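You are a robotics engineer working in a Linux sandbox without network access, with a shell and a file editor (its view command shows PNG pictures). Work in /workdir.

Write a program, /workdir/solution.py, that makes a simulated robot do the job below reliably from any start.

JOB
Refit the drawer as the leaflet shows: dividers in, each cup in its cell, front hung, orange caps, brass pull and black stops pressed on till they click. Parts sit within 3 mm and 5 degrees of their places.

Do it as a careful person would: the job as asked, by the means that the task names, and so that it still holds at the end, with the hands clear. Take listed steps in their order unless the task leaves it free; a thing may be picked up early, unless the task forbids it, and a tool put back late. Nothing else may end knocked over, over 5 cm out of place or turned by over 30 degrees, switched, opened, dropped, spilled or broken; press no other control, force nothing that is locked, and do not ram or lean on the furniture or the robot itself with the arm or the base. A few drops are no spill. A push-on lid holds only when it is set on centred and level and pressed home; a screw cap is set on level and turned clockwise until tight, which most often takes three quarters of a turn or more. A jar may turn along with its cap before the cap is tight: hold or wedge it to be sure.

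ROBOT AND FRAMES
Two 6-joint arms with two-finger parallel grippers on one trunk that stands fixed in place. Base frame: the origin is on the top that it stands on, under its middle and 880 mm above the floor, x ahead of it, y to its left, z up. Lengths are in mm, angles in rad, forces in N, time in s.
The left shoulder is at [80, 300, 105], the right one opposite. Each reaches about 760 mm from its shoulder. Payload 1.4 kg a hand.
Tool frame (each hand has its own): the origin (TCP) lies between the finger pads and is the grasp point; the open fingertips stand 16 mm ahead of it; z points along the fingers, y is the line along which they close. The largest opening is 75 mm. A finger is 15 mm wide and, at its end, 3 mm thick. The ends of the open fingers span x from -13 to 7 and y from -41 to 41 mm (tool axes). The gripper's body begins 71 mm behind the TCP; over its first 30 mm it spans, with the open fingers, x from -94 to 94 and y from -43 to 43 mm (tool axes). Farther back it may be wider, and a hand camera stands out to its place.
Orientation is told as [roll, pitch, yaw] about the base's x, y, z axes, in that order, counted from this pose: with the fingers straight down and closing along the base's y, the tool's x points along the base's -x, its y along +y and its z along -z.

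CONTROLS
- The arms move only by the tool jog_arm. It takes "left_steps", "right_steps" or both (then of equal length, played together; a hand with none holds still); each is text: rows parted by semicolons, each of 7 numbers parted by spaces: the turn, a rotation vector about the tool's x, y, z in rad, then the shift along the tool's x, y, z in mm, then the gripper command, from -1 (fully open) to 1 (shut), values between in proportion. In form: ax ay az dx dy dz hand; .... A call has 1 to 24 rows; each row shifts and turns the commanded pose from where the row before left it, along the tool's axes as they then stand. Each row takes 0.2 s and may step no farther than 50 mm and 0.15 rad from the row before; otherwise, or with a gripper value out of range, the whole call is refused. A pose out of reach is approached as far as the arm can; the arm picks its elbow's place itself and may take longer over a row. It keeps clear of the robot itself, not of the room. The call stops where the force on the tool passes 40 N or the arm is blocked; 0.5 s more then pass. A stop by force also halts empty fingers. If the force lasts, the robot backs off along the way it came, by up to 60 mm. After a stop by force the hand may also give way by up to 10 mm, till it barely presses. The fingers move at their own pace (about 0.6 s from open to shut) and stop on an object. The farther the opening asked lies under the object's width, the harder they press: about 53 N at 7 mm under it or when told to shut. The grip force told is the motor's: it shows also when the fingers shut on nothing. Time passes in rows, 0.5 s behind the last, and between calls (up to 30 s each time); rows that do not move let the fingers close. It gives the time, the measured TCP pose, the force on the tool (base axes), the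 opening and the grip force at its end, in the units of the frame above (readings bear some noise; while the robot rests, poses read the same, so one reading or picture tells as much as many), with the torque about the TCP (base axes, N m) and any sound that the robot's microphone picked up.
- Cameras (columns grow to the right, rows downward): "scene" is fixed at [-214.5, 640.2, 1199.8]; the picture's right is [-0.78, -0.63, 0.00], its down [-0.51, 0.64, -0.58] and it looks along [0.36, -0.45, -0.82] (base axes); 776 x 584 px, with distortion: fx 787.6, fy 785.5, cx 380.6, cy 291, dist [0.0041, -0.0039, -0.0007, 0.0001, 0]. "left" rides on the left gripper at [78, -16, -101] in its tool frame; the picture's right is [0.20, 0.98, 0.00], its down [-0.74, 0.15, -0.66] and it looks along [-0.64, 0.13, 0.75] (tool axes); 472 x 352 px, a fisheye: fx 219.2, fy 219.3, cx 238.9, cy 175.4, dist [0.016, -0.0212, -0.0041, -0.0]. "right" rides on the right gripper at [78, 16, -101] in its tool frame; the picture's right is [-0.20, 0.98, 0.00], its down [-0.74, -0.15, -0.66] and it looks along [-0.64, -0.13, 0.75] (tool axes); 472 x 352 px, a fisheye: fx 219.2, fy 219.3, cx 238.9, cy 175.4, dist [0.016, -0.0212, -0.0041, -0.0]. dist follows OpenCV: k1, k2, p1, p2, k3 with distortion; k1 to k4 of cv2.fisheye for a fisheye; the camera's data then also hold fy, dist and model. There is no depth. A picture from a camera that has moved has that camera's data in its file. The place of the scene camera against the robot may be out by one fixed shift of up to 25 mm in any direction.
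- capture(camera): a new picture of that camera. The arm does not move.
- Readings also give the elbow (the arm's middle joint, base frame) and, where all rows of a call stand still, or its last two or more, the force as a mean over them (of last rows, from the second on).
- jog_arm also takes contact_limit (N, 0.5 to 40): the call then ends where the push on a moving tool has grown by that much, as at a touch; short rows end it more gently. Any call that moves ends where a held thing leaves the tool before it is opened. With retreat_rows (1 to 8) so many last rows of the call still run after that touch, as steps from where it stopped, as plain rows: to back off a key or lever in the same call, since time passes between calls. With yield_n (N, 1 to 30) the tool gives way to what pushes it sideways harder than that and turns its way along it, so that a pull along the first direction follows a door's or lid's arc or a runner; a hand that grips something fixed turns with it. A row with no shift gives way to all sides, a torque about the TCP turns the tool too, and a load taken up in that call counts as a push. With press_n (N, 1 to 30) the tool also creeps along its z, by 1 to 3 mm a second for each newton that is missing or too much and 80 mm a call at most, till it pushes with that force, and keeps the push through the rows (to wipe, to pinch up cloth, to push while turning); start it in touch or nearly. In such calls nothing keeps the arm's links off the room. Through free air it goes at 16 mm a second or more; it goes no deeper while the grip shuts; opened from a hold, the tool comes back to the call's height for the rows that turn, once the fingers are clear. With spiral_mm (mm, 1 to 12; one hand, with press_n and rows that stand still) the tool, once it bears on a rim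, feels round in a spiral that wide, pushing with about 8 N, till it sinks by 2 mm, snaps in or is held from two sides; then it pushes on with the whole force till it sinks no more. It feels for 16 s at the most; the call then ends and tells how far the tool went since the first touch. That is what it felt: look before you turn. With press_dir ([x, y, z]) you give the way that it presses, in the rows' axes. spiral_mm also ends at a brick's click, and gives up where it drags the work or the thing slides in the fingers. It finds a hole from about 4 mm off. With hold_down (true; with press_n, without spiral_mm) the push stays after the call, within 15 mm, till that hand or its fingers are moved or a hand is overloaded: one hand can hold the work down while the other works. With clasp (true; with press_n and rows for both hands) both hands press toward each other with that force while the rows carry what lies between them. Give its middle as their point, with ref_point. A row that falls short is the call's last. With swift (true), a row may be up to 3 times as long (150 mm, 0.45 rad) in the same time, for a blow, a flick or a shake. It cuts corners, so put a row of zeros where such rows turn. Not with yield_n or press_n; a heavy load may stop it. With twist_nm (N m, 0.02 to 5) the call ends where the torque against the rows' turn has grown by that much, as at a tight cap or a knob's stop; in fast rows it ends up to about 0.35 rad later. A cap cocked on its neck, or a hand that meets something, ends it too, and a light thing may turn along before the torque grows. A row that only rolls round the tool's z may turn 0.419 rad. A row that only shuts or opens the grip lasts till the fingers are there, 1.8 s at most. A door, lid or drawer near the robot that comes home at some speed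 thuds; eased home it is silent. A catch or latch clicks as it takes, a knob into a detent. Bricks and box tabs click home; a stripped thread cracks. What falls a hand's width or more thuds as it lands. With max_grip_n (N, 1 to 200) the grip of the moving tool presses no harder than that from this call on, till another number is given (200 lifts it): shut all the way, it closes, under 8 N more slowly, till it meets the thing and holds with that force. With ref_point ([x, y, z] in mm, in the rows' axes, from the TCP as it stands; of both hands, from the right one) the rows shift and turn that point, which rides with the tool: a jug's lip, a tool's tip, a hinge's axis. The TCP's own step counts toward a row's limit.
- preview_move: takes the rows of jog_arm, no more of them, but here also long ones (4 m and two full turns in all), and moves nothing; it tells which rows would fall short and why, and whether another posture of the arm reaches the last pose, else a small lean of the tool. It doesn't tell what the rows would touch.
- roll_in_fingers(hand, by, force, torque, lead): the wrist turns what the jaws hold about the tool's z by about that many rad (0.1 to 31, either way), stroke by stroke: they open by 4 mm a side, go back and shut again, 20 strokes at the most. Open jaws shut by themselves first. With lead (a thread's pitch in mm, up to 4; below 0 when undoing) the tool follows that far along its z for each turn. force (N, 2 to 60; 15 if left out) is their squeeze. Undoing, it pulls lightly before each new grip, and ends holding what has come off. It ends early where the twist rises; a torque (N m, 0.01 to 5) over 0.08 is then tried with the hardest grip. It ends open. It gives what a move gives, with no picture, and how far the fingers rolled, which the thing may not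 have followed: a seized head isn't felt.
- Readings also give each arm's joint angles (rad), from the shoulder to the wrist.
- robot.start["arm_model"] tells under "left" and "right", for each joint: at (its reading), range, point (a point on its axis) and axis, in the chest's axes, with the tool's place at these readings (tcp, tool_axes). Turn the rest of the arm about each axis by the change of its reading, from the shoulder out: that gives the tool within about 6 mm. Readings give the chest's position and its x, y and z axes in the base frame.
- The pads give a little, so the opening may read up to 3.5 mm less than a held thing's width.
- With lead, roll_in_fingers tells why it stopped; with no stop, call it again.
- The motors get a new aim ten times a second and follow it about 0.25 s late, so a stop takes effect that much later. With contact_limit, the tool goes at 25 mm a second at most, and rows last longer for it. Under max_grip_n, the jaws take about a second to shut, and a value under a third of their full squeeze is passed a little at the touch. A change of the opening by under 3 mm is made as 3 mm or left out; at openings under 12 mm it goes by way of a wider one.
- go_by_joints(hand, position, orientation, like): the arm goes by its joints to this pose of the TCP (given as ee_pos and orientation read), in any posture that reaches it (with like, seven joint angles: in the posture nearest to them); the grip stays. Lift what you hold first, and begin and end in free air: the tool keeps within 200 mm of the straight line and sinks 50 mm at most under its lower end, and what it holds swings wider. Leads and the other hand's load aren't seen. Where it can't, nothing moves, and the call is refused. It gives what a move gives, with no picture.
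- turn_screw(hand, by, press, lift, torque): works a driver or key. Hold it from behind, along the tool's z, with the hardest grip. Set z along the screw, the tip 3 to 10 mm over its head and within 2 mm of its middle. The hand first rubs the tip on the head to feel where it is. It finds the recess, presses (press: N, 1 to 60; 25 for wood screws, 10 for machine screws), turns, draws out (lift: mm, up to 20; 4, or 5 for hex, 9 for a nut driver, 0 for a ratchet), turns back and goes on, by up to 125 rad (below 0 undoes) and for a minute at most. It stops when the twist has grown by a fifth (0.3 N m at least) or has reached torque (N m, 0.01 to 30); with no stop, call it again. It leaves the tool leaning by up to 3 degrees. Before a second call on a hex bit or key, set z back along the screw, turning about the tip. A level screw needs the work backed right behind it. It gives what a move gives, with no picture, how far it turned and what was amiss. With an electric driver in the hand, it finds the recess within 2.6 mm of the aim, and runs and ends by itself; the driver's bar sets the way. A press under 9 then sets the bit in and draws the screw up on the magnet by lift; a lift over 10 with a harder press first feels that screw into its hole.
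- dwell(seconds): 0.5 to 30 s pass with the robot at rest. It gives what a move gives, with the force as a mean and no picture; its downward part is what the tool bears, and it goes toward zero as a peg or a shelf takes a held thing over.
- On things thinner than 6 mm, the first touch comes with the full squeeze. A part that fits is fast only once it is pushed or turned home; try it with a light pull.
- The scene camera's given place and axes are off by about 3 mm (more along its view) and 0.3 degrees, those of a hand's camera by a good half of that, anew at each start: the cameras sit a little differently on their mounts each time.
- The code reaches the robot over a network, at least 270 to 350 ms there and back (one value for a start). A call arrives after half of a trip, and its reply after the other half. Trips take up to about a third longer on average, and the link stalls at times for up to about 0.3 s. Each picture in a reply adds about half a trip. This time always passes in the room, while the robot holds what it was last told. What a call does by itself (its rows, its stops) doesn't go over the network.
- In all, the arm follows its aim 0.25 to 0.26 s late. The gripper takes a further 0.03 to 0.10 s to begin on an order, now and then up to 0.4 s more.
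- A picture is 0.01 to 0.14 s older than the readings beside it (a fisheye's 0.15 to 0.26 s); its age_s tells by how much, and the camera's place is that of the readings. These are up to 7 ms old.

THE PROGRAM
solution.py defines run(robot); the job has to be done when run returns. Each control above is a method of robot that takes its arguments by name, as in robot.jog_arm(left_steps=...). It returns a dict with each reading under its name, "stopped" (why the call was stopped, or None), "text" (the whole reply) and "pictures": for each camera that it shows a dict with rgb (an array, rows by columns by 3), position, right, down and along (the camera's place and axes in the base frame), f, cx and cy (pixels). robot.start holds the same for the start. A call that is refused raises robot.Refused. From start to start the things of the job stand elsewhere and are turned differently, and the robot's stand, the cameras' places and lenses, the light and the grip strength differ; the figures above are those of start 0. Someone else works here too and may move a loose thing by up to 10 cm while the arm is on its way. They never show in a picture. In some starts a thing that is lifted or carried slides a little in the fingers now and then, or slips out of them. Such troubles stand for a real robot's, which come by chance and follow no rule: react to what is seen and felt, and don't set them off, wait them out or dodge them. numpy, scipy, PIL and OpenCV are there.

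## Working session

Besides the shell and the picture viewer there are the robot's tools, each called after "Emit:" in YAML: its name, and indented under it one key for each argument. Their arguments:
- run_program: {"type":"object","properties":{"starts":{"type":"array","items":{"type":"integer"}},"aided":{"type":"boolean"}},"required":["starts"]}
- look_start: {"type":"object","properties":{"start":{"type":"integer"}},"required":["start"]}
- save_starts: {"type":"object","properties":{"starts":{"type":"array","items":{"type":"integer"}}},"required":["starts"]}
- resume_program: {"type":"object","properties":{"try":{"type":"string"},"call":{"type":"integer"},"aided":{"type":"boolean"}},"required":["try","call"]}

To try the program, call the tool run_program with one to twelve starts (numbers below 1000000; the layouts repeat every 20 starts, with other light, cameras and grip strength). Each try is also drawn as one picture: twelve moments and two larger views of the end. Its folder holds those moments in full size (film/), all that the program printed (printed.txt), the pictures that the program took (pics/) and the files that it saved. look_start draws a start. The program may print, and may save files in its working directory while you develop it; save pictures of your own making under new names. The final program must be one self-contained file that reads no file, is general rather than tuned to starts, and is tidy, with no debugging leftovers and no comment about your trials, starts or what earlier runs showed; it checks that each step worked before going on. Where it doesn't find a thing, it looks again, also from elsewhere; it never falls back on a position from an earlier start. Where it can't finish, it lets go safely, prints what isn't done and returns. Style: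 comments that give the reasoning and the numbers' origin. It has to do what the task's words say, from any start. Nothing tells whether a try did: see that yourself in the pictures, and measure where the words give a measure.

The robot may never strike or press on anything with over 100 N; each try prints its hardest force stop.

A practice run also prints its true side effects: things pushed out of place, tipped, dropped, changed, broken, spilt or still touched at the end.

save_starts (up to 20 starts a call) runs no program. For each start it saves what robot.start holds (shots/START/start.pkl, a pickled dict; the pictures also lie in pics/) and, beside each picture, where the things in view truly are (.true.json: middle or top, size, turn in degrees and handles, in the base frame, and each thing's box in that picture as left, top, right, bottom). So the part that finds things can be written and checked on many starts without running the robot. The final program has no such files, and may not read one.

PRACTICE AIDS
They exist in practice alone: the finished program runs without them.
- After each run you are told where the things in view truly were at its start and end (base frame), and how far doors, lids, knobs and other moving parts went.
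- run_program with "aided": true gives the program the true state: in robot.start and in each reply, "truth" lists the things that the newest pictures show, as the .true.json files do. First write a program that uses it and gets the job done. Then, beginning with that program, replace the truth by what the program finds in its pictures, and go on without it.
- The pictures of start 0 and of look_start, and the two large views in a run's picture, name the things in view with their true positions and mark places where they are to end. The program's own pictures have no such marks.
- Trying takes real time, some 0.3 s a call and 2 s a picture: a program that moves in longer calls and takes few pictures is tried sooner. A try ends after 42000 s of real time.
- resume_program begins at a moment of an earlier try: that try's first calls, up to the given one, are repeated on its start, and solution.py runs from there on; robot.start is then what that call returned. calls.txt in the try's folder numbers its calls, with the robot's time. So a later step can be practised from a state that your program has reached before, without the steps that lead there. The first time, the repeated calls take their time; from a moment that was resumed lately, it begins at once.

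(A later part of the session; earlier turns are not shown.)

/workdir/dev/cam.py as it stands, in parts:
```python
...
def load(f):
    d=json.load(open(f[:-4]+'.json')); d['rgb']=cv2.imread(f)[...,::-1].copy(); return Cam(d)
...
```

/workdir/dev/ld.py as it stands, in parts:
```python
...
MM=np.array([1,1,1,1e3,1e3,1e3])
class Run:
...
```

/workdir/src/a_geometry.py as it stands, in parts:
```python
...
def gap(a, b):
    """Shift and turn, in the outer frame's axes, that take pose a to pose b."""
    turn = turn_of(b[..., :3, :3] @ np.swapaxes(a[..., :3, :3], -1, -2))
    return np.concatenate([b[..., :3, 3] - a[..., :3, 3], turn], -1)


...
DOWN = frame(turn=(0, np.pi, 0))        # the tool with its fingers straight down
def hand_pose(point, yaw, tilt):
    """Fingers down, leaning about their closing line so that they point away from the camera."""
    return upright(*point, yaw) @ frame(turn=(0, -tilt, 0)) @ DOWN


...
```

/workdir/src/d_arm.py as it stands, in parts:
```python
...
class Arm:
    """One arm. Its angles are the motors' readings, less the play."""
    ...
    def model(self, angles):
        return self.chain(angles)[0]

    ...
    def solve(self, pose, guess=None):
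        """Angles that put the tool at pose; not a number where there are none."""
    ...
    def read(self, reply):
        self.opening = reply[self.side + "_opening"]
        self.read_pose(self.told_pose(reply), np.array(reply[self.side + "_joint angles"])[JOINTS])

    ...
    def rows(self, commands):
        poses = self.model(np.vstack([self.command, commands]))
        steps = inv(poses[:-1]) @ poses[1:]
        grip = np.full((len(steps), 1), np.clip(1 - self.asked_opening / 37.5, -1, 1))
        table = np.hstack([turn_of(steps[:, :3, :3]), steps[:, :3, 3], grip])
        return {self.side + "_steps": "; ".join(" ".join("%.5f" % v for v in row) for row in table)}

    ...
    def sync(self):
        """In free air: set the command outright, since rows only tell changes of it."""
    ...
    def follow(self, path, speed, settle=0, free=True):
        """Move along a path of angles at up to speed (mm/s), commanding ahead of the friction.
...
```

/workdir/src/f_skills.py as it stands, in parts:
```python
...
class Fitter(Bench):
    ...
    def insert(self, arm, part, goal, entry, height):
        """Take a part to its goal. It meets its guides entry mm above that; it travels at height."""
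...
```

```bash
cd /workdir && cat > dev/t.py <<'E'
exec(open('dev/ld.py').read())
np.set_printoptions(precision=0,suppress=True,linewidth=220,formatter={'float':lambda v:'%5.1f'%v})
R=Run('011'); 
A=pickle.load(open('runs/012_start0/exp.pkl','rb'))
for k,(a,s) in enumerate(((R.job.left,1),(R.job.right,-1))):
    a.state=np.zeros(30); a.state[0]=-300
    q0=a.solve(hand_pose((0,s*230,150),-s*0.8,0.2)); T0=a.model(q0); print(q0*100)
    pc=pm=None
    for e in A[:46]:
        c=gap(T0,a.model(q0+e[1]*1e-3))*MM; m=gap(T0,a.model(q0+e[2][k]*1e-3))*MM
        if pc is not None: print('%-6s'%e[0],'dc',c-pc,'dm',m-pm,'m-c',m-c,'%.1f'%e[3])
        pc,pm=c,m
E
python3 dev/t.py
```

```text
[ 30.4  -9.5 180.0 126.0 147.6 -48.8]
up     dc [ -0.1  -0.2  -0.0   1.0  -2.2   0.3] dm [ -0.1   0.3  -0.1   2.8  -0.0   2.4] m-c [  1.3   0.7  -0.4  -3.7  18.7  -1.5] 12.3
up     dc [ -0.1  -0.2  -0.0   1.0  -2.2   0.3] dm [ -0.1  -0.2   0.0   1.4  -1.4  -1.6] m-c [  1.3   0.8  -0.4  -3.3  19.5  -3.4] 13.4
up     dc [ -0.1  -0.2  -0.0   1.0  -2.2   0.3] dm [  0.1  -0.2  -0.4   0.0  -0.0   0.0] m-c [  1.6   0.8  -0.8  -4.3  21.7  -3.7] 14.5
up     dc [ -0.1  -0.2  -0.0   1.0  -2.2   0.3] dm [  0.0  -0.1  -0.1  -1.4  -1.4  -0.0] m-c [  1.7   0.9  -0.8  -6.7  22.6  -4.1] 15.5
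up     dc [ -0.1  -0.2  -0.0   1.0  -2.2   0.3] dm [ -0.3  -0.5   0.7   6.1  -7.8  -2.0] m-c [  1.5   0.6  -0.1  -1.6  17.0  -6.5] 16.6
up     dc [ -0.1  -0.2  -0.0   0.9  -2.2   0.3] dm [ -0.3   0.2   0.0   1.4  -1.4   0.4] m-c [  1.4   1.0  -0.1  -1.2  17.8  -6.4] 17.7
up     dc [ -0.1  -0.2  -0.0   0.9  -2.2   0.3] dm [ -0.2  -0.2  -0.6   0.6  -2.1   5.4] m-c [  1.3   1.0  -0.6  -1.5  18.0  -1.3] 18.7
up     dc [ -0.1  -0.2  -0.0   0.9  -2.2   0.3] dm [  0.1  -0.1  -0.4   0.0  -0.0   0.0] m-c [  1.6   1.1  -1.0  -2.4  20.2  -1.7] 19.9
up     dc [ -0.1  -0.2  -0.0   0.9  -2.2   0.3] dm [ -0.1  -0.1  -0.1   0.0  -0.0   0.0] m-c [  1.6   1.2  -1.1  -3.4  22.5  -2.0] 20.9
up     dc [ -0.1  -0.2  -0.0   0.9  -2.3   0.3] dm [ -0.1  -0.2   0.0   0.0  -0.0   0.0] m-c [  1.6   1.2  -1.0  -4.3  24.7  -2.4] 22.0
up     dc [ -0.1  -0.2  -0.0   0.9  -2.3   0.3] dm [ -0.9  -0.4   1.0   1.0 -12.6  -2.0] m-c [  0.9   1.0   0.0  -4.2  14.3  -4.7] 23.1
up     dc [ -0.1  -0.2  -0.0   0.9  -2.3   0.4] dm [  0.3  -0.0  -0.1  -0.1  -2.8   0.4] m-c [  1.3   1.2  -0.1  -5.2  13.8  -4.6] 24.2
up     dc [ -0.1  -0.2  -0.0   0.9  -2.3   0.4] dm [ -0.1  -0.1   0.0   0.0  -0.0   0.0] m-c [  1.3   1.3  -0.0  -6.0  16.1  -5.0] 25.2
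up     dc [ -0.1  -0.2  -0.0   0.9  -2.3   0.4] dm [ -0.1  -0.0  -0.1   0.0  -0.0   0.0] m-c [  1.4   1.5  -0.1  -6.9  18.3  -5.3] 26.4
up     dc [ -0.1  -0.2  -0.0   0.9  -2.3   0.4] dm [ -0.3  -0.3   0.1   2.1  -0.7   4.4] m-c [  1.2   1.4   0.0  -5.7  19.9  -1.3] 27.5
stay   dc [  0.0   0.0   0.0   0.0   0.0   0.0] dm [ -0.2  -0.2   0.0   0.7  -0.7  -1.8] m-c [  1.0   1.2   0.0  -5.0  19.2  -3.1] 28.5
stay   dc [  0.0   0.0   0.0   0.0   0.0   0.0] dm [ -0.1  -0.0   0.0   0.0  -0.0   0.0] m-c [  0.9   1.2   0.0  -5.0  19.2  -3.1] 29.6
stay   dc [  0.0   0.0   0.0   0.0   0.0   0.0] dm [  0.0  -0.0  -0.1   1.4   1.4  -0.0] m-c [  0.9   1.2  -0.1  -3.5  20.5  -3.1] 30.7
down   dc [  0.2   0.3   0.0  -1.3   3.4  -0.5] dm [ -0.1  -0.0   0.0   0.0  -0.0   0.0] m-c [  0.6   0.9  -0.1  -2.3  17.1  -2.6] 31.8
down   dc [  0.2   0.3   0.0  -1.3   3.4  -0.5] dm [  0.1   0.3  -0.1  -0.0   0.0  -0.0] m-c [  0.5   0.9  -0.3  -0.9  13.7  -2.0] 32.8
down   dc [  0.2   0.3   0.0  -1.3   3.4  -0.5] dm [ -0.1  -0.1  -0.0  -0.7   0.7  -0.2] m-c [  0.2   0.5  -0.3  -0.3  11.1  -1.7] 33.9
down   dc [  0.2   0.3   0.0  -1.4   3.4  -0.5] dm [  0.3   0.5  -0.1   0.0   0.0   2.0] m-c [  0.3   0.7  -0.4   1.1   7.7   0.8] 35.0
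down   dc [  0.2   0.3   0.0  -1.4   3.4  -0.5] dm [  0.1   0.4  -0.1   0.7   0.7   1.0] m-c [  0.2   0.8  -0.6   3.2   5.0   2.3] 36.1
down   dc [  0.2   0.3   0.0  -1.4   3.4  -0.5] dm [  0.0   0.0   0.0   0.0   0.0   0.0] m-c [ -0.0   0.5  -0.6   4.6   1.7   2.8] 37.1
down   dc [  0.2   0.3   0.0  -1.4   3.4  -0.5] dm [  0.1   0.3   0.1  -0.7   0.7  -3.2] m-c [ -0.1   0.5  -0.6   5.3  -1.0   0.1] 38.2
down   dc [  0.2   0.3   0.0  -1.4   3.3  -0.5] dm [  0.1   0.5  -0.1  -0.0   0.0  -0.0] m-c [ -0.2   0.6  -0.7   6.8  -4.3   0.6] 39.3
down   dc [  0.2   0.3   0.0  -1.5   3.3  -0.5] dm [  0.2  -0.1  -0.1   0.0  -0.0   0.0] m-c [ -0.2   0.2  -0.9   8.2  -7.7   1.1] 40.4
down   dc [  0.2   0.3   0.0  -1.5   3.3  -0.5] dm [ -0.1   1.5   0.1  -3.4   3.6   2.0] m-c [ -0.6   1.4  -0.8   6.4  -7.4   3.5] 41.4
down   dc [  0.2   0.3   0.0  -1.5   3.3  -0.5] dm [ -0.5   0.6   0.2   0.0   1.4  -0.2] m-c [ -1.3   1.7  -0.7   7.9  -9.3   3.8] 42.5
down   dc [  0.2   0.3   0.0  -1.5   3.3  -0.5] dm [ -0.5   0.5  -0.0  -1.9   7.7  -4.4] m-c [ -2.0   1.9  -0.7   7.6  -4.9  -0.1] 43.6
down   dc [  0.2   0.3   0.0  -1.6   3.3  -0.4] dm [  0.2   0.5   0.1  -1.4   1.4  -2.4] m-c [ -2.0   2.1  -0.7   7.8  -6.8  -2.1] 44.7
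down   dc [  0.2   0.3   0.0  -1.6   3.3  -0.4] dm [ -0.2   0.1  -0.0  -3.4   2.1   1.2] m-c [ -2.4   1.9  -0.7   6.0  -7.9  -0.4] 45.7
down   dc [  0.2   0.3   0.0  -1.6   3.3  -0.4] dm [ -0.2   0.7  -0.1  -0.6   3.5   2.4] m-c [ -2.8   2.3  -0.9   7.0  -7.7   2.4] 46.8
down   dc [  0.2   0.3   0.1  -1.6   3.3  -0.4] dm [  0.5  -0.1  -0.0  -1.4   1.4  -0.4] m-c [ -2.5   1.8  -0.9   7.2  -9.5   2.4] 47.9
down   dc [  0.2   0.3   0.1  -1.7   3.3  -0.4] dm [  0.4   0.8  -0.0  -2.0   4.9   3.0] m-c [ -2.3   2.3  -1.0   6.9  -7.9   5.9] 48.9
down   dc [  0.2   0.3   0.1  -1.7   3.2  -0.4] dm [ -0.3   0.0   0.1  -1.4   1.4  -0.4] m-c [ -2.8   2.0  -0.9   7.2  -9.7   5.9] 50.0
down   dc [  0.2   0.3   0.1  -1.7   3.2  -0.4] dm [  0.3   0.9  -0.0  -1.2   5.7  -6.0] m-c [ -2.8   2.6  -1.0   7.7  -7.3   0.3] 51.1
down   dc [  0.2   0.3   0.1  -1.7   3.2  -0.4] dm [  0.2   0.0   0.1   0.8   3.5  -2.4] m-c [ -2.8   2.3  -1.0  10.3  -7.0  -1.6] 52.1
down   dc [  0.2   0.3   0.1  -1.7   3.2  -0.4] dm [  1.1   0.0   0.2  -3.4   6.3   1.7] m-c [ -1.9   2.0  -0.8   8.6  -3.9   0.4] 53.4
down   dc [  0.2   0.3   0.1  -1.8   3.2  -0.4] dm [ -0.4   0.1   0.1   0.7   0.7   0.0] m-c [ -2.5   1.8  -0.8  11.1  -6.4   0.8] 54.5
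down   dc [  0.2   0.3   0.1  -1.8   3.2  -0.4] dm [  0.4   0.8  -0.0  -0.7  -0.7  -0.0] m-c [ -2.3   2.2  -0.8  12.2 -10.2   1.2] 55.5
down   dc [  0.2   0.3   0.1  -1.8   3.2  -0.4] dm [  0.3   0.9  -0.2  -2.7   7.0   2.7] m-c [ -2.2   2.8  -1.1  11.3  -6.4   4.2] 56.6
down   dc [  0.2   0.3   0.1  -1.8   3.2  -0.3] dm [ -0.1   0.0   0.3  -1.4   1.4  -0.4] m-c [ -2.6   2.5  -0.8  11.8  -8.1   4.2] 57.7
down   dc [  0.2   0.3   0.1  -1.9   3.2  -0.3] dm [  1.0  -0.2   0.2  -1.8   5.0  -6.9] m-c [ -1.8   2.0  -0.7  11.8  -6.3  -2.4] 58.7
down   dc [  0.2   0.3   0.1  -1.9   3.1  -0.3] dm [ -0.2   0.1   0.1  -0.7   0.7   0.8] m-c [ -2.2   1.8  -0.7  12.9  -8.7  -1.2] 59.8
[ 30.3  -9.5 180.1 126.0 147.6 -48.9]
up     dc [ -0.1   0.2  -0.0  -1.0  -2.2  -0.3] dm [  0.4   0.1  -0.1   0.8  -2.1  -0.2] m-c [  1.0   0.2  -0.9   7.9  20.1   4.2] 12.3
up     dc [ -0.1   0.2  -0.0  -1.0  -2.2  -0.3] dm [ -0.1   0.1   0.7   0.8  -3.5  -1.4] m-c [  1.0   0.1  -0.2   9.7  18.8   3.2] 13.4
up     dc [ -0.1   0.2  -0.0  -1.0  -2.2  -0.3] dm [ -0.3   0.4  -0.3  -2.1   0.7   2.8] m-c [  0.9   0.2  -0.4   8.5  21.7   6.3] 14.5
up     dc [ -0.1   0.2  -0.0  -1.0  -2.2  -0.3] dm [ -0.0   0.1  -0.0   0.0   0.0   0.0] m-c [  1.0   0.1  -0.4   9.5  24.0   6.6] 15.5
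up     dc [ -0.1   0.2  -0.0  -1.0  -2.2  -0.3] dm [ -0.5   0.5   0.6   0.3  -8.4  -7.1] m-c [  0.6   0.4   0.2  10.7  17.8  -0.2] 16.6
up     dc [ -0.1   0.2  -0.0  -1.0  -2.2  -0.3] dm [ -0.1   0.4  -0.0  -2.1   0.7   3.8] m-c [  0.7   0.6   0.2   9.6  20.7   3.9] 17.7
up     dc [ -0.1   0.2  -0.0  -0.9  -2.2  -0.3] dm [ -0.6  -0.2  -0.5  -1.4   1.4  -0.0] m-c [  0.2   0.2  -0.2   9.0  24.4   4.3] 18.7
up     dc [ -0.1   0.2  -0.0  -0.9  -2.2  -0.3] dm [ -0.3   0.4   0.9  -2.4 -12.6  -4.1] m-c [  0.0   0.4   0.7   7.6  14.0   0.5] 19.9
up     dc [ -0.1   0.2  -0.0  -0.9  -2.2  -0.3] dm [  0.0   0.0  -0.1   0.0  -0.0   0.0] m-c [  0.2   0.2   0.6   8.5  16.3   0.8] 20.9
up     dc [ -0.1   0.2  -0.0  -0.9  -2.3  -0.3] dm [  0.1   0.2  -0.0  -3.5  -0.7   1.4] m-c [  0.4   0.2   0.7   5.9  17.8   2.6] 22.0
up     dc [ -0.1   0.2  -0.0  -0.9  -2.3  -0.3] dm [  0.0   0.0   0.0   0.0   0.0   0.0] m-c [  0.6  -0.0   0.7   6.8  20.0   2.9] 23.1
up     dc [ -0.1   0.2  -0.0  -0.9  -2.3  -0.4] dm [ -0.1   0.0  -0.1   0.0   0.0   0.0] m-c [  0.6  -0.2   0.6   7.7  22.3   3.3] 24.2
up     dc [ -0.1   0.2  -0.0  -0.9  -2.3  -0.4] dm [ -0.1   0.0   0.0   0.0   0.0   0.0] m-c [  0.6  -0.4   0.7   8.6  24.6   3.6] 25.2
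up     dc [ -0.1   0.2  -0.0  -0.9  -2.3  -0.4] dm [ -0.3   0.1  -0.1  -5.2 -12.7   2.4] m-c [  0.5  -0.5   0.6   4.3  14.2   6.4] 26.4
up     dc [ -0.1   0.2  -0.0  -0.9  -2.3  -0.4] dm [ -0.1   0.0  -0.1  -0.8   0.7  -5.0] m-c [  0.5  -0.7   0.5   4.4  17.2   1.7] 27.5
stay   dc [  0.0   0.0   0.0   0.0   0.0   0.0] dm [  0.1  -0.1  -0.3  -0.0  -0.0  -0.0] m-c [  0.6  -0.8   0.2   4.4  17.2   1.7] 28.5
stay   dc [  0.0   0.0   0.0   0.0   0.0   0.0] dm [  0.0   0.0  -0.1   0.0   0.0   0.0] m-c [  0.6  -0.8   0.1   4.4  17.2   1.7] 29.6
stay   dc [  0.0   0.0   0.0   0.0   0.0   0.0] dm [ -0.1  -0.0   0.0   0.0  -0.0   1.0] m-c [  0.5  -0.8   0.1   4.4  17.2   2.7] 30.7
down   dc [  0.2  -0.3   0.0   1.3   3.4   0.5] dm [ -0.0   0.1  -0.0   0.0   0.0   0.0] m-c [  0.3  -0.4   0.1   3.1  13.8   2.2] 31.8
down   dc [  0.2  -0.3   0.0   1.3   3.4   0.5] dm [  0.0  -0.2  -0.1  -0.1   1.4  -0.8] m-c [  0.1  -0.3  -0.1   1.7  11.8   0.9] 32.8
down   dc [  0.2  -0.3   0.0   1.3   3.4   0.5] dm [  0.0   0.0   0.0   0.0   0.0   0.0] m-c [ -0.1  -0.0  -0.1   0.4   8.4   0.4] 33.9
down   dc [  0.2  -0.3   0.0   1.4   3.4   0.5] dm [ -0.1  -0.3   0.2   1.4   0.0  -0.8] m-c [ -0.4   0.0   0.0   0.4   5.0  -1.0] 35.0
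down   dc [  0.2  -0.3   0.0   1.4   3.4   0.5] dm [  0.1  -0.3   0.1  -0.0   0.0  -3.0] m-c [ -0.5   0.0   0.1  -1.0   1.7  -4.5] 36.1
down   dc [  0.2  -0.3   0.0   1.4   3.4   0.5] dm [  0.0   0.0   0.0   0.0   0.0   0.0] m-c [ -0.7   0.3   0.0  -2.4  -1.7  -5.0] 37.1
down   dc [  0.2  -0.3   0.0   1.4   3.4   0.5] dm [  0.6  -1.4  -0.3   0.0  -0.1   6.0] m-c [ -0.3  -0.8  -0.3  -3.8  -5.1   0.5] 38.2
down   dc [  0.2  -0.3   0.0   1.5   3.3   0.5] dm [  0.2  -0.4  -0.0  -1.4  -1.4  -0.4] m-c [ -0.3  -0.8  -0.4  -6.6  -9.9  -0.4] 39.3
down   dc [  0.2  -0.3   0.0   1.5   3.3   0.5] dm [ -0.1  -1.2  -0.1  -0.9   4.9  -3.4] m-c [ -0.6  -1.7  -0.5  -8.9  -8.3  -4.2] 40.4
down   dc [  0.2  -0.3   0.0   1.5   3.3   0.5] dm [ -0.8  -0.3  -0.6   0.5   4.9  -1.2] m-c [ -1.7  -1.7  -1.2  -9.9  -6.7  -5.9] 41.4
down   dc [  0.2  -0.3   0.0   1.5   3.3   0.5] dm [  0.3  -0.8   0.2  -0.0  -0.0  -0.0] m-c [ -1.6  -2.2  -1.0 -11.4 -10.0  -6.4] 42.5
down   dc [  0.2  -0.3   0.0   1.5   3.3   0.5] dm [  0.6  -0.5  -0.6   2.7   2.8   6.8] m-c [ -1.2  -2.4  -1.6 -10.2 -10.6  -0.0] 43.6
down   dc [  0.2  -0.3   0.0   1.6   3.3   0.4] dm [  0.1  -0.0   0.1   1.4  -0.0   2.2] m-c [ -1.3  -2.1  -1.6 -10.4 -13.9   1.7] 44.7
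down   dc [  0.2  -0.3   0.1   1.6   3.3   0.4] dm [ -0.2  -0.0   0.1  -0.3   8.4  -0.8] m-c [ -1.7  -1.8  -1.6 -12.3  -8.8   0.4] 45.7
down   dc [  0.2  -0.3   0.1   1.6   3.3   0.4] dm [  0.3  -0.9   0.0   2.8   1.4  -3.4] m-c [ -1.6  -2.3  -1.6 -11.1 -10.6  -3.4] 46.8
down   dc [  0.2  -0.3   0.1   1.6   3.3   0.4] dm [  0.0  -1.1   0.0   2.7   2.8  -2.2] m-c [ -1.8  -3.1  -1.6 -10.0 -11.0  -6.0] 47.9
down   dc [  0.2  -0.3   0.1   1.7   3.2   0.4] dm [  0.8   0.5   0.1  -0.2   7.0   2.9] m-c [ -1.2  -2.3  -1.6 -11.9  -7.3  -3.5] 48.9
down   dc [  0.2  -0.3   0.1   1.7   3.2   0.4] dm [ -0.7  -0.1   0.1  -0.9   4.9   2.5] m-c [ -2.1  -2.1  -1.6 -14.4  -5.6  -1.4] 50.0
down   dc [  0.2  -0.3   0.1   1.7   3.2   0.4] dm [  0.8  -0.5   0.2   2.7   2.8  -1.2] m-c [ -1.5  -2.3  -1.4 -13.4  -6.1  -3.0] 51.1
down   dc [  0.2  -0.3   0.1   1.7   3.2   0.4] dm [ -0.1  -0.0   0.0   1.4   1.4  -1.6] m-c [ -1.9  -2.0  -1.5 -13.7  -7.9  -5.0] 52.1
down   dc [  0.2  -0.3   0.1   1.7   3.2   0.4] dm [ -0.5  -0.9   0.4   2.0   2.1   5.6] m-c [ -2.6  -2.6  -1.1 -13.5  -9.0   0.1] 53.4
down   dc [  0.2  -0.3   0.1   1.8   3.2   0.4] dm [  0.2   0.5   0.3   3.4   2.1   0.8] m-c [ -2.6  -1.7  -0.9 -11.8 -10.0   0.5] 54.5
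down   dc [  0.2  -0.3   0.1   1.8   3.2   0.4] dm [  1.3  -0.4   0.3   2.8   1.4  -2.4] m-c [ -1.5  -1.8  -0.6 -10.8 -11.8  -2.2] 55.5
down   dc [  0.2  -0.3   0.1   1.8   3.2   0.4] dm [ -0.1  -1.0   0.1  -0.0  -0.0  -0.0] m-c [ -1.8  -2.5  -0.6 -12.6 -15.0  -2.6] 56.6
down   dc [  0.2  -0.3   0.1   1.8   3.2   0.3] dm [  1.1  -0.4   0.5   2.5   9.8   2.6] m-c [ -0.9  -2.6  -0.1 -11.9  -8.3  -0.3] 57.7
down   dc [  0.2  -0.3   0.1   1.9   3.1   0.3] dm [ -0.4  -0.5  -0.1   2.0   4.9  -2.1] m-c [ -1.5  -2.8  -0.3 -11.7  -6.6  -2.8] 58.7
down   dc [  0.2  -0.3   0.1   1.9   3.1   0.3] dm [  0.0  -0.0   0.0   1.4  -1.4   0.0] m-c [ -1.8  -2.5  -0.3 -12.2 -11.1  -3.1] 59.8
```

```bash
cd /workdir && cat > dev/t.py <<'E'
exec(open('dev/ld.py').read())
np.set_printoptions(precision=0,suppress=True,linewidth=220,formatter={'float':lambda v:'%5.1f'%v})
R=Run('011'); 
A=pickle.load(open('runs/012_start0/exp.pkl','rb'));B=pickle.load(open('runs/012_start1/exp.pkl','rb'))
Q=[]
for k,(a,s) in enumerate(((R.job.left,1),(R.job.right,-1))):
    a.state=np.zeros(30); a.state[0]=-300
    Q.append(a.solve(hand_pose((0,s*230,150),-s*0.8,0.2)))
for i in [0]+list(range(45,len(A))):
    out=[]
    for D in (A,B):
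      for k,a in enumerate((R.job.left,R.job.right)):
        e=D[i]; out.append(gap(a.model(Q[k]+e[1]*1e-3),a.model(Q[k]+e[2][k]*1e-3))*MM)
    print('%-12s'%e[0],*out)
E
python3 dev/t.py; grep -n "" runs/012_start0/calls.txt | sed -n 50,52p | cut -c1-900
```

```text
init         [  1.2   0.2  -0.4  -5.5  16.5  -3.6] [  0.5   0.3  -0.8   6.1  20.0   4.1] [  0.6   0.8  -0.4  -4.1  17.9  -3.6] [  0.4   0.5  -0.0   4.8  14.4  10.2]
down         [ -2.2   1.8  -0.7  12.9  -8.8  -1.5] [ -1.8  -2.5  -0.3 -12.2 -11.1  -2.9] [ -2.6   2.0  -1.7   5.9  -7.4  -0.5] [ -2.0  -2.8  -0.7  -8.1 -10.8  -8.2]
runup slow   [  0.6   3.1   0.5  -5.5  16.5  -4.6] [  0.5  -2.0   0.5   4.1  17.8   5.5] [  0.8   3.0   1.3  -2.7  16.5  -5.2] [  0.8  -2.7   1.9   6.8  19.3   7.1]
runup slow   [  0.4   2.4   0.2  -4.0  22.1  -1.1] [ -0.1  -3.5   0.4   6.8  20.6   4.3] [  0.8   3.3   1.7  -5.5  16.5  -5.6] [  0.4  -3.1   1.5  -0.1  15.0   9.6]
runup slow   [  0.8   2.8   0.1  -7.5  16.3  -2.8] [  0.9  -3.2   0.5   8.2  15.5   3.7] [  0.4   3.3   0.8  -1.1  16.8  -4.9] [  0.5  -3.6   2.3   6.6  19.7   9.1]
runup slow   [  0.9   3.7   0.4  -3.8  15.9  -6.1] [ -0.2  -2.6   0.6   5.1  20.1   3.8] [  0.5   3.5   0.7  -0.3  16.5  -4.7] [  0.4  -3.8   1.4   5.1  17.3   8.5]
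runup slow   [  1.8   3.8   0.6  -1.4  19.8  -4.2] [  0.2  -3.3   0.9   4.2  19.7   3.6] [  1.0   4.7   0.5   0.6  17.6  -4.6] [  0.6  -4.1   1.4   1.4  18.4   8.0]
runup slow   [  1.1   3.9   0.6  -0.5  22.3  -4.4] [  0.2  -3.3   0.2   6.1  22.3   2.1] [  0.8   4.4   0.4   0.8  16.6  -6.4] [  0.7  -4.2   1.4   2.0  16.7   5.8]
runup slow   [  1.8   4.4   0.3  -5.9  16.2  -6.2] [  0.2  -3.4   0.4   3.6  21.0   5.5] [  0.6   4.0   0.5  -2.3  19.6  -5.1] [  0.4  -4.8   1.6   8.0  14.1   8.2]
runup slow   [  1.1   3.6  -0.1   0.2  19.3  -4.2] [ -0.2  -4.3   0.9   4.8  17.1   5.5] [  0.7   4.6  -0.2  -2.6  19.3  -3.5] [  0.8  -5.1   1.0   4.6  20.0   8.9]
runup slow   [  1.8   3.4   0.5   0.9  20.0  -4.2] [ -0.1  -4.7  -0.3   6.8  20.6   4.3] [  0.6   5.0   0.1   0.8  17.1  -6.8] [  0.4  -5.1   1.7   7.6  17.2   7.0]
runup slow   [  1.1   4.2   0.2  -5.2  19.8  -4.9] [ -0.6  -4.6   0.5   5.9  20.3   4.0] [  1.0   4.9   0.4  -4.7  16.2  -3.3] [  0.6  -5.8   1.4   2.5  15.5   7.9]
runup slow   [  1.8   4.4   0.1  -2.3  17.3  -4.1] [ -0.0  -5.3   0.6   5.0  20.0   5.8] [  0.4   5.6  -0.2  -0.1  22.1  -3.4] [  0.5  -5.8   1.3   2.4  15.9   7.9]
runup slow   [  2.6   5.7   0.9  -7.1  17.1  -2.7] [  0.2  -5.1  -0.5   2.8  21.1   1.6] [  0.7   6.5   0.6  -2.2  17.7  -6.0] [  1.2  -5.9   1.4   7.1  17.0   4.7]
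runup slow   [  1.9   4.8   0.7  -1.3  17.4  -3.8] [  0.2  -6.1  -0.2   6.1  22.2   2.1] [  0.1   6.7  -0.1  -2.7  18.8  -3.2] [  0.2  -5.1   0.3   1.9  19.5   8.2]
runup slow   [  2.5   5.3   0.6  -3.8  15.5  -5.8] [ -0.2  -6.2  -0.2   5.7  21.6   1.9] [  0.8   7.0   0.0  -0.9  18.2  -4.7] [  0.6  -7.0   1.3   2.4  14.0   9.4]
runup fast   [  2.2   4.2   0.9  -6.8  19.4  -9.2] [ -0.1  -5.7   1.0  11.7  18.6   8.7] [  0.0   6.0   0.6  -4.0  17.9  -9.5] [  0.1  -6.6   1.5  10.4  15.9   5.2]
runup fast   [  1.4   5.7  -0.2  -6.1  20.1  -2.2] [ -0.1  -5.7   1.2  11.8  15.7   4.3] [  0.2   6.1   0.8  -5.5  16.5  -9.6] [ -0.9  -6.3   1.6   7.7  14.4   6.6]
runup fast   [  2.3   5.8   0.7  -6.6  21.2  -5.3] [  0.0  -6.0   0.6  12.3  16.9   6.5] [ -0.3   6.5   0.2  -7.4  16.2  -8.7] [ -0.4  -6.1   1.3   8.8  17.7   9.1]
runup fast   [  1.4   4.7   0.7  -3.8  15.9  -6.1] [ -0.3  -5.8   0.6   8.7  16.5   3.9] [  0.1   6.5   1.0  -6.6  15.9  -8.5] [ -0.8  -6.7   1.1  10.0  18.1   5.3]
runup fast   [  1.9   5.9   0.5  -4.9  19.2  -4.7] [ -0.1  -6.9   0.5  13.3  19.1   4.8] [ -0.0   6.2   0.6  -2.9  15.6  -4.9] [ -0.4  -6.7   1.8   9.2  17.8   5.1]
runup fast   [  1.4   5.5   0.6  -3.3  19.5  -4.4] [ -0.5  -6.0   0.4  13.1  18.1   8.6] [  0.1   5.5   0.3  -4.1  17.4  -8.2] [  0.2  -6.8   1.6   8.3  16.1   8.6]
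runup fast   [  1.3   4.8   1.2  -5.7  20.4  -7.7] [  0.1  -6.3   0.3  12.0  19.6   8.5] [ -0.1   6.3   0.2  -5.0  19.6  -8.5] [  0.1  -5.7   1.2   6.5  16.8   6.4]
runup vslow  [  2.1   5.4   0.4  -2.6  20.7  -4.8] [ -0.7  -6.8  -0.0  10.4  17.1   1.3] [ -0.2   6.4   0.1   1.5  16.4  -2.6] [  0.5  -6.5   0.1   3.2  21.4   6.9]
runup vslow  [  2.4   6.5   0.1   0.2  23.5   0.3] [ -0.4  -7.3   0.1   6.9  17.8   1.9] [ -0.4   6.7  -0.0  -0.6  18.5  -3.1] [  0.9  -7.3   0.8   9.7  18.0   5.4]
runup vslow  [  2.0   6.6   0.5  -5.3  18.4  -4.7] [  0.0  -7.3   0.1   9.5  19.6   2.5] [  0.2   6.7   0.3  -1.2  15.4  -2.7] [ -0.2  -7.3   1.5   7.5  13.4   4.4]
runup vslow  [  1.8   6.2   0.8  -2.3  20.1  -4.5] [ -0.6  -7.3   0.5   3.0  17.8   8.2] [  0.9   7.3   0.1  -2.3  20.1  -1.5] [  0.6  -7.8   0.9   4.4  18.0   4.5]
runup vslow  [  1.7   7.2   1.4  -5.6  18.5  -4.7] [  0.2  -9.4   0.7   4.3  18.2   1.4] [  0.5   7.8   0.2   0.0  21.1  -1.2] [  1.5  -7.6   1.7   4.9  19.1   6.6]
runup vslow  [  1.8   6.8   0.9  -5.6  16.1  -2.3] [ -0.4  -8.6   1.3   8.2  22.9   0.5] [  0.7   8.5   0.6  -1.2  20.1  -3.2] [  0.7  -7.8   0.9   0.0  13.1   4.0]
runup vslow  [  2.7   6.3   0.7  -2.3  19.6  -6.1] [ -0.2  -9.0   1.1   7.1  21.6   4.1] [  0.7   8.2   0.7  -1.6  20.3   0.9] [  0.7  -8.9   2.2   3.8  15.4   2.8]
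degauss1     [ -0.5   6.7  -0.2   4.6   4.5  -1.5] [ -3.4  -8.4  -0.2  -1.3   9.3   0.6] [ -3.1   8.5  -0.3   4.0   6.6   1.2] [ -2.1  -8.9  -0.7  -4.7   7.3  -3.2]
degauss1     [  0.3   6.4  -0.6   4.6   4.5  -1.5] [ -1.8  -8.2   0.5  -0.5   5.8   1.2] [ -2.6   8.4  -0.7   4.0   6.6   1.2] [ -1.7  -9.0  -0.4  -3.2   3.1  -3.5]
degauss1     [  0.2   6.1   0.2   2.1   2.6  -1.4] [ -2.0  -9.0   0.4   1.3   4.5   0.1] [ -2.2   8.3  -0.6   4.3   7.4   3.2] [ -1.5  -9.5  -0.4  -3.5   3.9  -3.6]
degauss1     [  0.3   6.8   0.0   3.1   2.6   1.9] [ -1.9  -8.5  -0.7   0.3   6.1  -1.9] [ -2.1   8.4   0.5   1.8   4.0  -0.5] [ -1.4  -9.7   0.0  -2.5   4.7  -5.5]
degauss1     [  0.4   7.1   0.1   2.1   2.1   1.0] [ -1.9  -8.7   0.1   0.6   4.8  -1.2] [ -2.5   8.4   0.1   3.6   6.2   1.6] [ -1.7  -9.5   0.4   0.0   2.8  -5.6]
degauss1     [  0.6   6.4  -0.6   4.6   0.8  -3.3] [ -0.7  -8.7   0.3  -6.0   0.7  -2.0] [ -1.8   7.8  -1.2   4.6   3.6   1.4] [ -1.3  -9.9  -1.0  -6.6   0.1  -4.1]
degauss1     [  0.5   7.0   0.5   0.1   6.5  -1.6] [ -2.6  -9.4   0.7   1.9   7.1   0.1] [ -1.7   9.0   0.6  -1.3   5.1   1.3] [ -1.4 -10.0  -0.5  -0.8   7.2   0.6]
degauss2     [  1.6   7.4   0.1   1.9   7.4  -0.2] [ -1.5  -9.2   0.3   0.4   0.9  -1.4] [ -1.3   8.2  -1.0   1.9   7.3  -1.2] [ -1.1 -10.2   1.6  -0.8  -4.6  -1.3]
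degauss2     [  2.3   7.5  -0.5   2.6   6.7   2.0] [ -1.2  -9.2   0.3   0.4   0.9  -1.4] [ -1.3   8.4  -0.5   3.9   5.2   1.4] [ -0.6  -9.7  -0.2  -3.2   3.1   0.5]
degauss2     [  1.0   7.1   0.7  -0.1  -0.9  -1.2] [  0.2  -9.2   0.8   0.8  -1.8  -2.8] [ -2.2   8.9  -0.2   2.9   4.6   1.4] [ -1.2 -10.5  -0.8  -3.6   5.3  -1.4]
degauss2     [  1.1   7.6   0.1   3.2   5.5   0.5] [ -1.7  -9.1   1.1   1.8   0.4  -0.5] [ -1.5   9.4  -1.0   2.5   4.7   2.5] [ -1.5 -10.3   0.0  -3.7   0.5   0.7]
degauss2     [  1.2   8.0   0.5   1.4   2.8  -1.2] [ -1.3  -8.8  -0.4  -0.1   5.4   0.8] [ -1.7   9.1  -0.1   0.0   4.1  -2.6] [ -1.7 -10.9   0.3  -4.1   1.3  -1.4]
degauss2     [  1.3   7.6  -0.4   2.7   8.6  -2.6] [ -1.3  -9.9   0.2  -4.0   2.7   0.6] [ -1.9   9.4  -0.1   0.4   3.6  -1.2] [ -1.8 -11.2  -0.5  -2.6   4.3   1.0]
degauss2     [  0.9   7.5   0.1   3.0   9.3  -3.6] [ -1.3  -9.2   0.6   1.4   0.8   0.1] [ -2.9   9.8  -0.3   1.5   5.1   0.8] [ -2.2 -10.9  -0.2  -0.0   3.7   0.2]
50:50 59.8 s jog_arm
51:51 62.7 s jog_arm
52:52 65.6 s jog_arm
```

```bash
cd /workdir && cat > dev/exp7.py <<'E'

import pickle
def run(robot):
    L=[]
    arms=[Arm(robot,'left'),Arm(robot,'right')]
    for a,s in zip(arms,(1,-1)):
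        a.sync(); a.follow([a.solve(hand_pose((0,s*200,150),-s*0.8,0.25))],120,settle=2)
        a.q0=a.angles.copy()
    S=np.array([1,-1,1,-1,-1,1])
    def log(tag,r):
        for a in arms: a.read(r)
        L.append((tag,[gap(a.model(a.command),a.model(a.motors)) for a in arms],[a.motors-a.command for a in arms],r['clock']))
    def go(tag,offs,**opt):
        offs=np.array(offs,float)[:,None]*1e-3*S
        kw={}
        for a in arms: kw.update(a.rows(a.q0+offs))
        r=robot.jog_arm(**kw,**opt)
        for a in arms: a.command=a.q0+offs[-1]
        if r['stopped']: print(tag,r['stopped'])
        if tag: log(tag,r)
    def gbj(tag,off):
        for a in arms:
            q=a.q0+off*1e-3*S; pose=a.model(q)
            r=robot.go_by_joints(hand=a.side,position=pose[:3,3].tolist(),orientation=Rotation.from_matrix((pose@DOWN)[:3,:3]).as_euler('xyz').tolist(),like=np.insert(q,2,0).tolist()); a.command=q
        if tag: log(tag,r)
    up=[-30,-60,-60,-40,-20,0]
    for k in range(8): go('',[-30,-60,-60]); gbj('gbj',0)
    for k in range(8): go('plain',up)
    for k in range(8): go('zeros',up+[0]*10)
    gbj('',0)
    for k in range(8): go('tiny',up+list(np.arange(10)*0.01))
    gbj('',0)
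    go('plain',up)
    for k in range(8): go('zero1',[0])
    for k in range(8): go('tiny1',[0.01*(k+1)])
    for k in range(6): go('contact',up,contact_limit=35)
    gbj('',0)
    go('plain',up)
    for k in range(1,13): gbj('gbjstep',2*k)
    pickle.dump(L,open('exp.pkl','wb'))
E
cat src/a_geometry.py src/b_kit.py src/c_vision.py src/d_arm.py dev/exp7.py > solution.py; python3 -c "compile(open('solution.py').read(),'s','exec')"
```

```text
(no output)
```

Emit:
run_program:
  starts: [2]

```text
start 2: the program ran to its end; ended at 190 s after 106 calls; force stops 0; side effects: none; picture: runs/013_start2/film.png
truly, at the start (base frame, mm): long divider middle [330.0, 408.0, 34.0], turned 0.0 degrees; long divider middle [330.0, 371.0, 34.0], turned 0.0 degrees; short divider middle [285.0, 334.0, 34.0], turned 0.0 degrees; short divider middle [285.0, 297.0, 34.0], turned 0.0 degrees; short divider middle [285.0, 260.0, 34.0], turned 0.0 degrees; short divider middle [285.0, 223.0, 34.0], turned 0.0 degrees; sage drawer front panel middle [340.0, -393.0, 62.0], turned 0.0 degrees; red insert cup middle [315.0, -309.0, 42.0], turned -90.0 degrees; blue insert cup middle [315.0, -227.0, 42.0], turned -90.0 degrees; yellow insert cup middle [407.0, -244.0, 42.0], turned -90.0 degrees; white insert cup middle [407.0, -326.0, 42.0], turned -90.0 degrees; brass edge pull middle [183.0, -292.0, 30.0], turned -90.0 degrees; locking cap middle [250.0, -213.0, 24.0], turned -90.0 degrees; rubber stop middle [250.0, -306.0, 23.0], turned -90.0 degrees; locking cap middle [250.0, -259.0, 24.0], turned -90.0 degrees; drawer work board middle [385.0, 0.0, 31.0], turned -90.0 degrees
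truly, at the end (base frame, mm): long divider middle [330.0, 408.0, 34.0], turned 0.0 degrees; long divider middle [330.0, 371.0, 34.0], turned 0.0 degrees; short divider middle [285.0, 334.0, 34.0], turned 0.0 degrees; short divider middle [285.0, 297.0, 34.0], turned 0.0 degrees; short divider middle [285.0, 260.0, 34.0], turned 0.0 degrees; short divider middle [285.0, 223.0, 34.0], turned 0.0 degrees; sage drawer front panel middle [340.0, -393.0, 62.0], turned 0.0 degrees; red insert cup middle [315.0, -309.0, 42.0], turned -90.0 degrees; blue insert cup middle [315.0, -227.0, 42.0], turned -90.0 degrees; yellow insert cup middle [407.0, -244.0, 42.0], turned -90.0 degrees; white insert cup middle [407.0, -326.0, 42.0], turned -90.0 degrees; brass edge pull middle [183.0, -292.0, 30.0], turned -90.0 degrees; locking cap middle [250.0, -213.0, 24.0], turned -90.0 degrees; rubber stop middle [250.0, -306.0, 23.0], turned -90.0 degrees; locking cap middle [250.0, -259.0, 24.0], turned -90.0 degrees; rubber stop middle [212.0, -209.0, 23.0], turned 176.0 degrees
```

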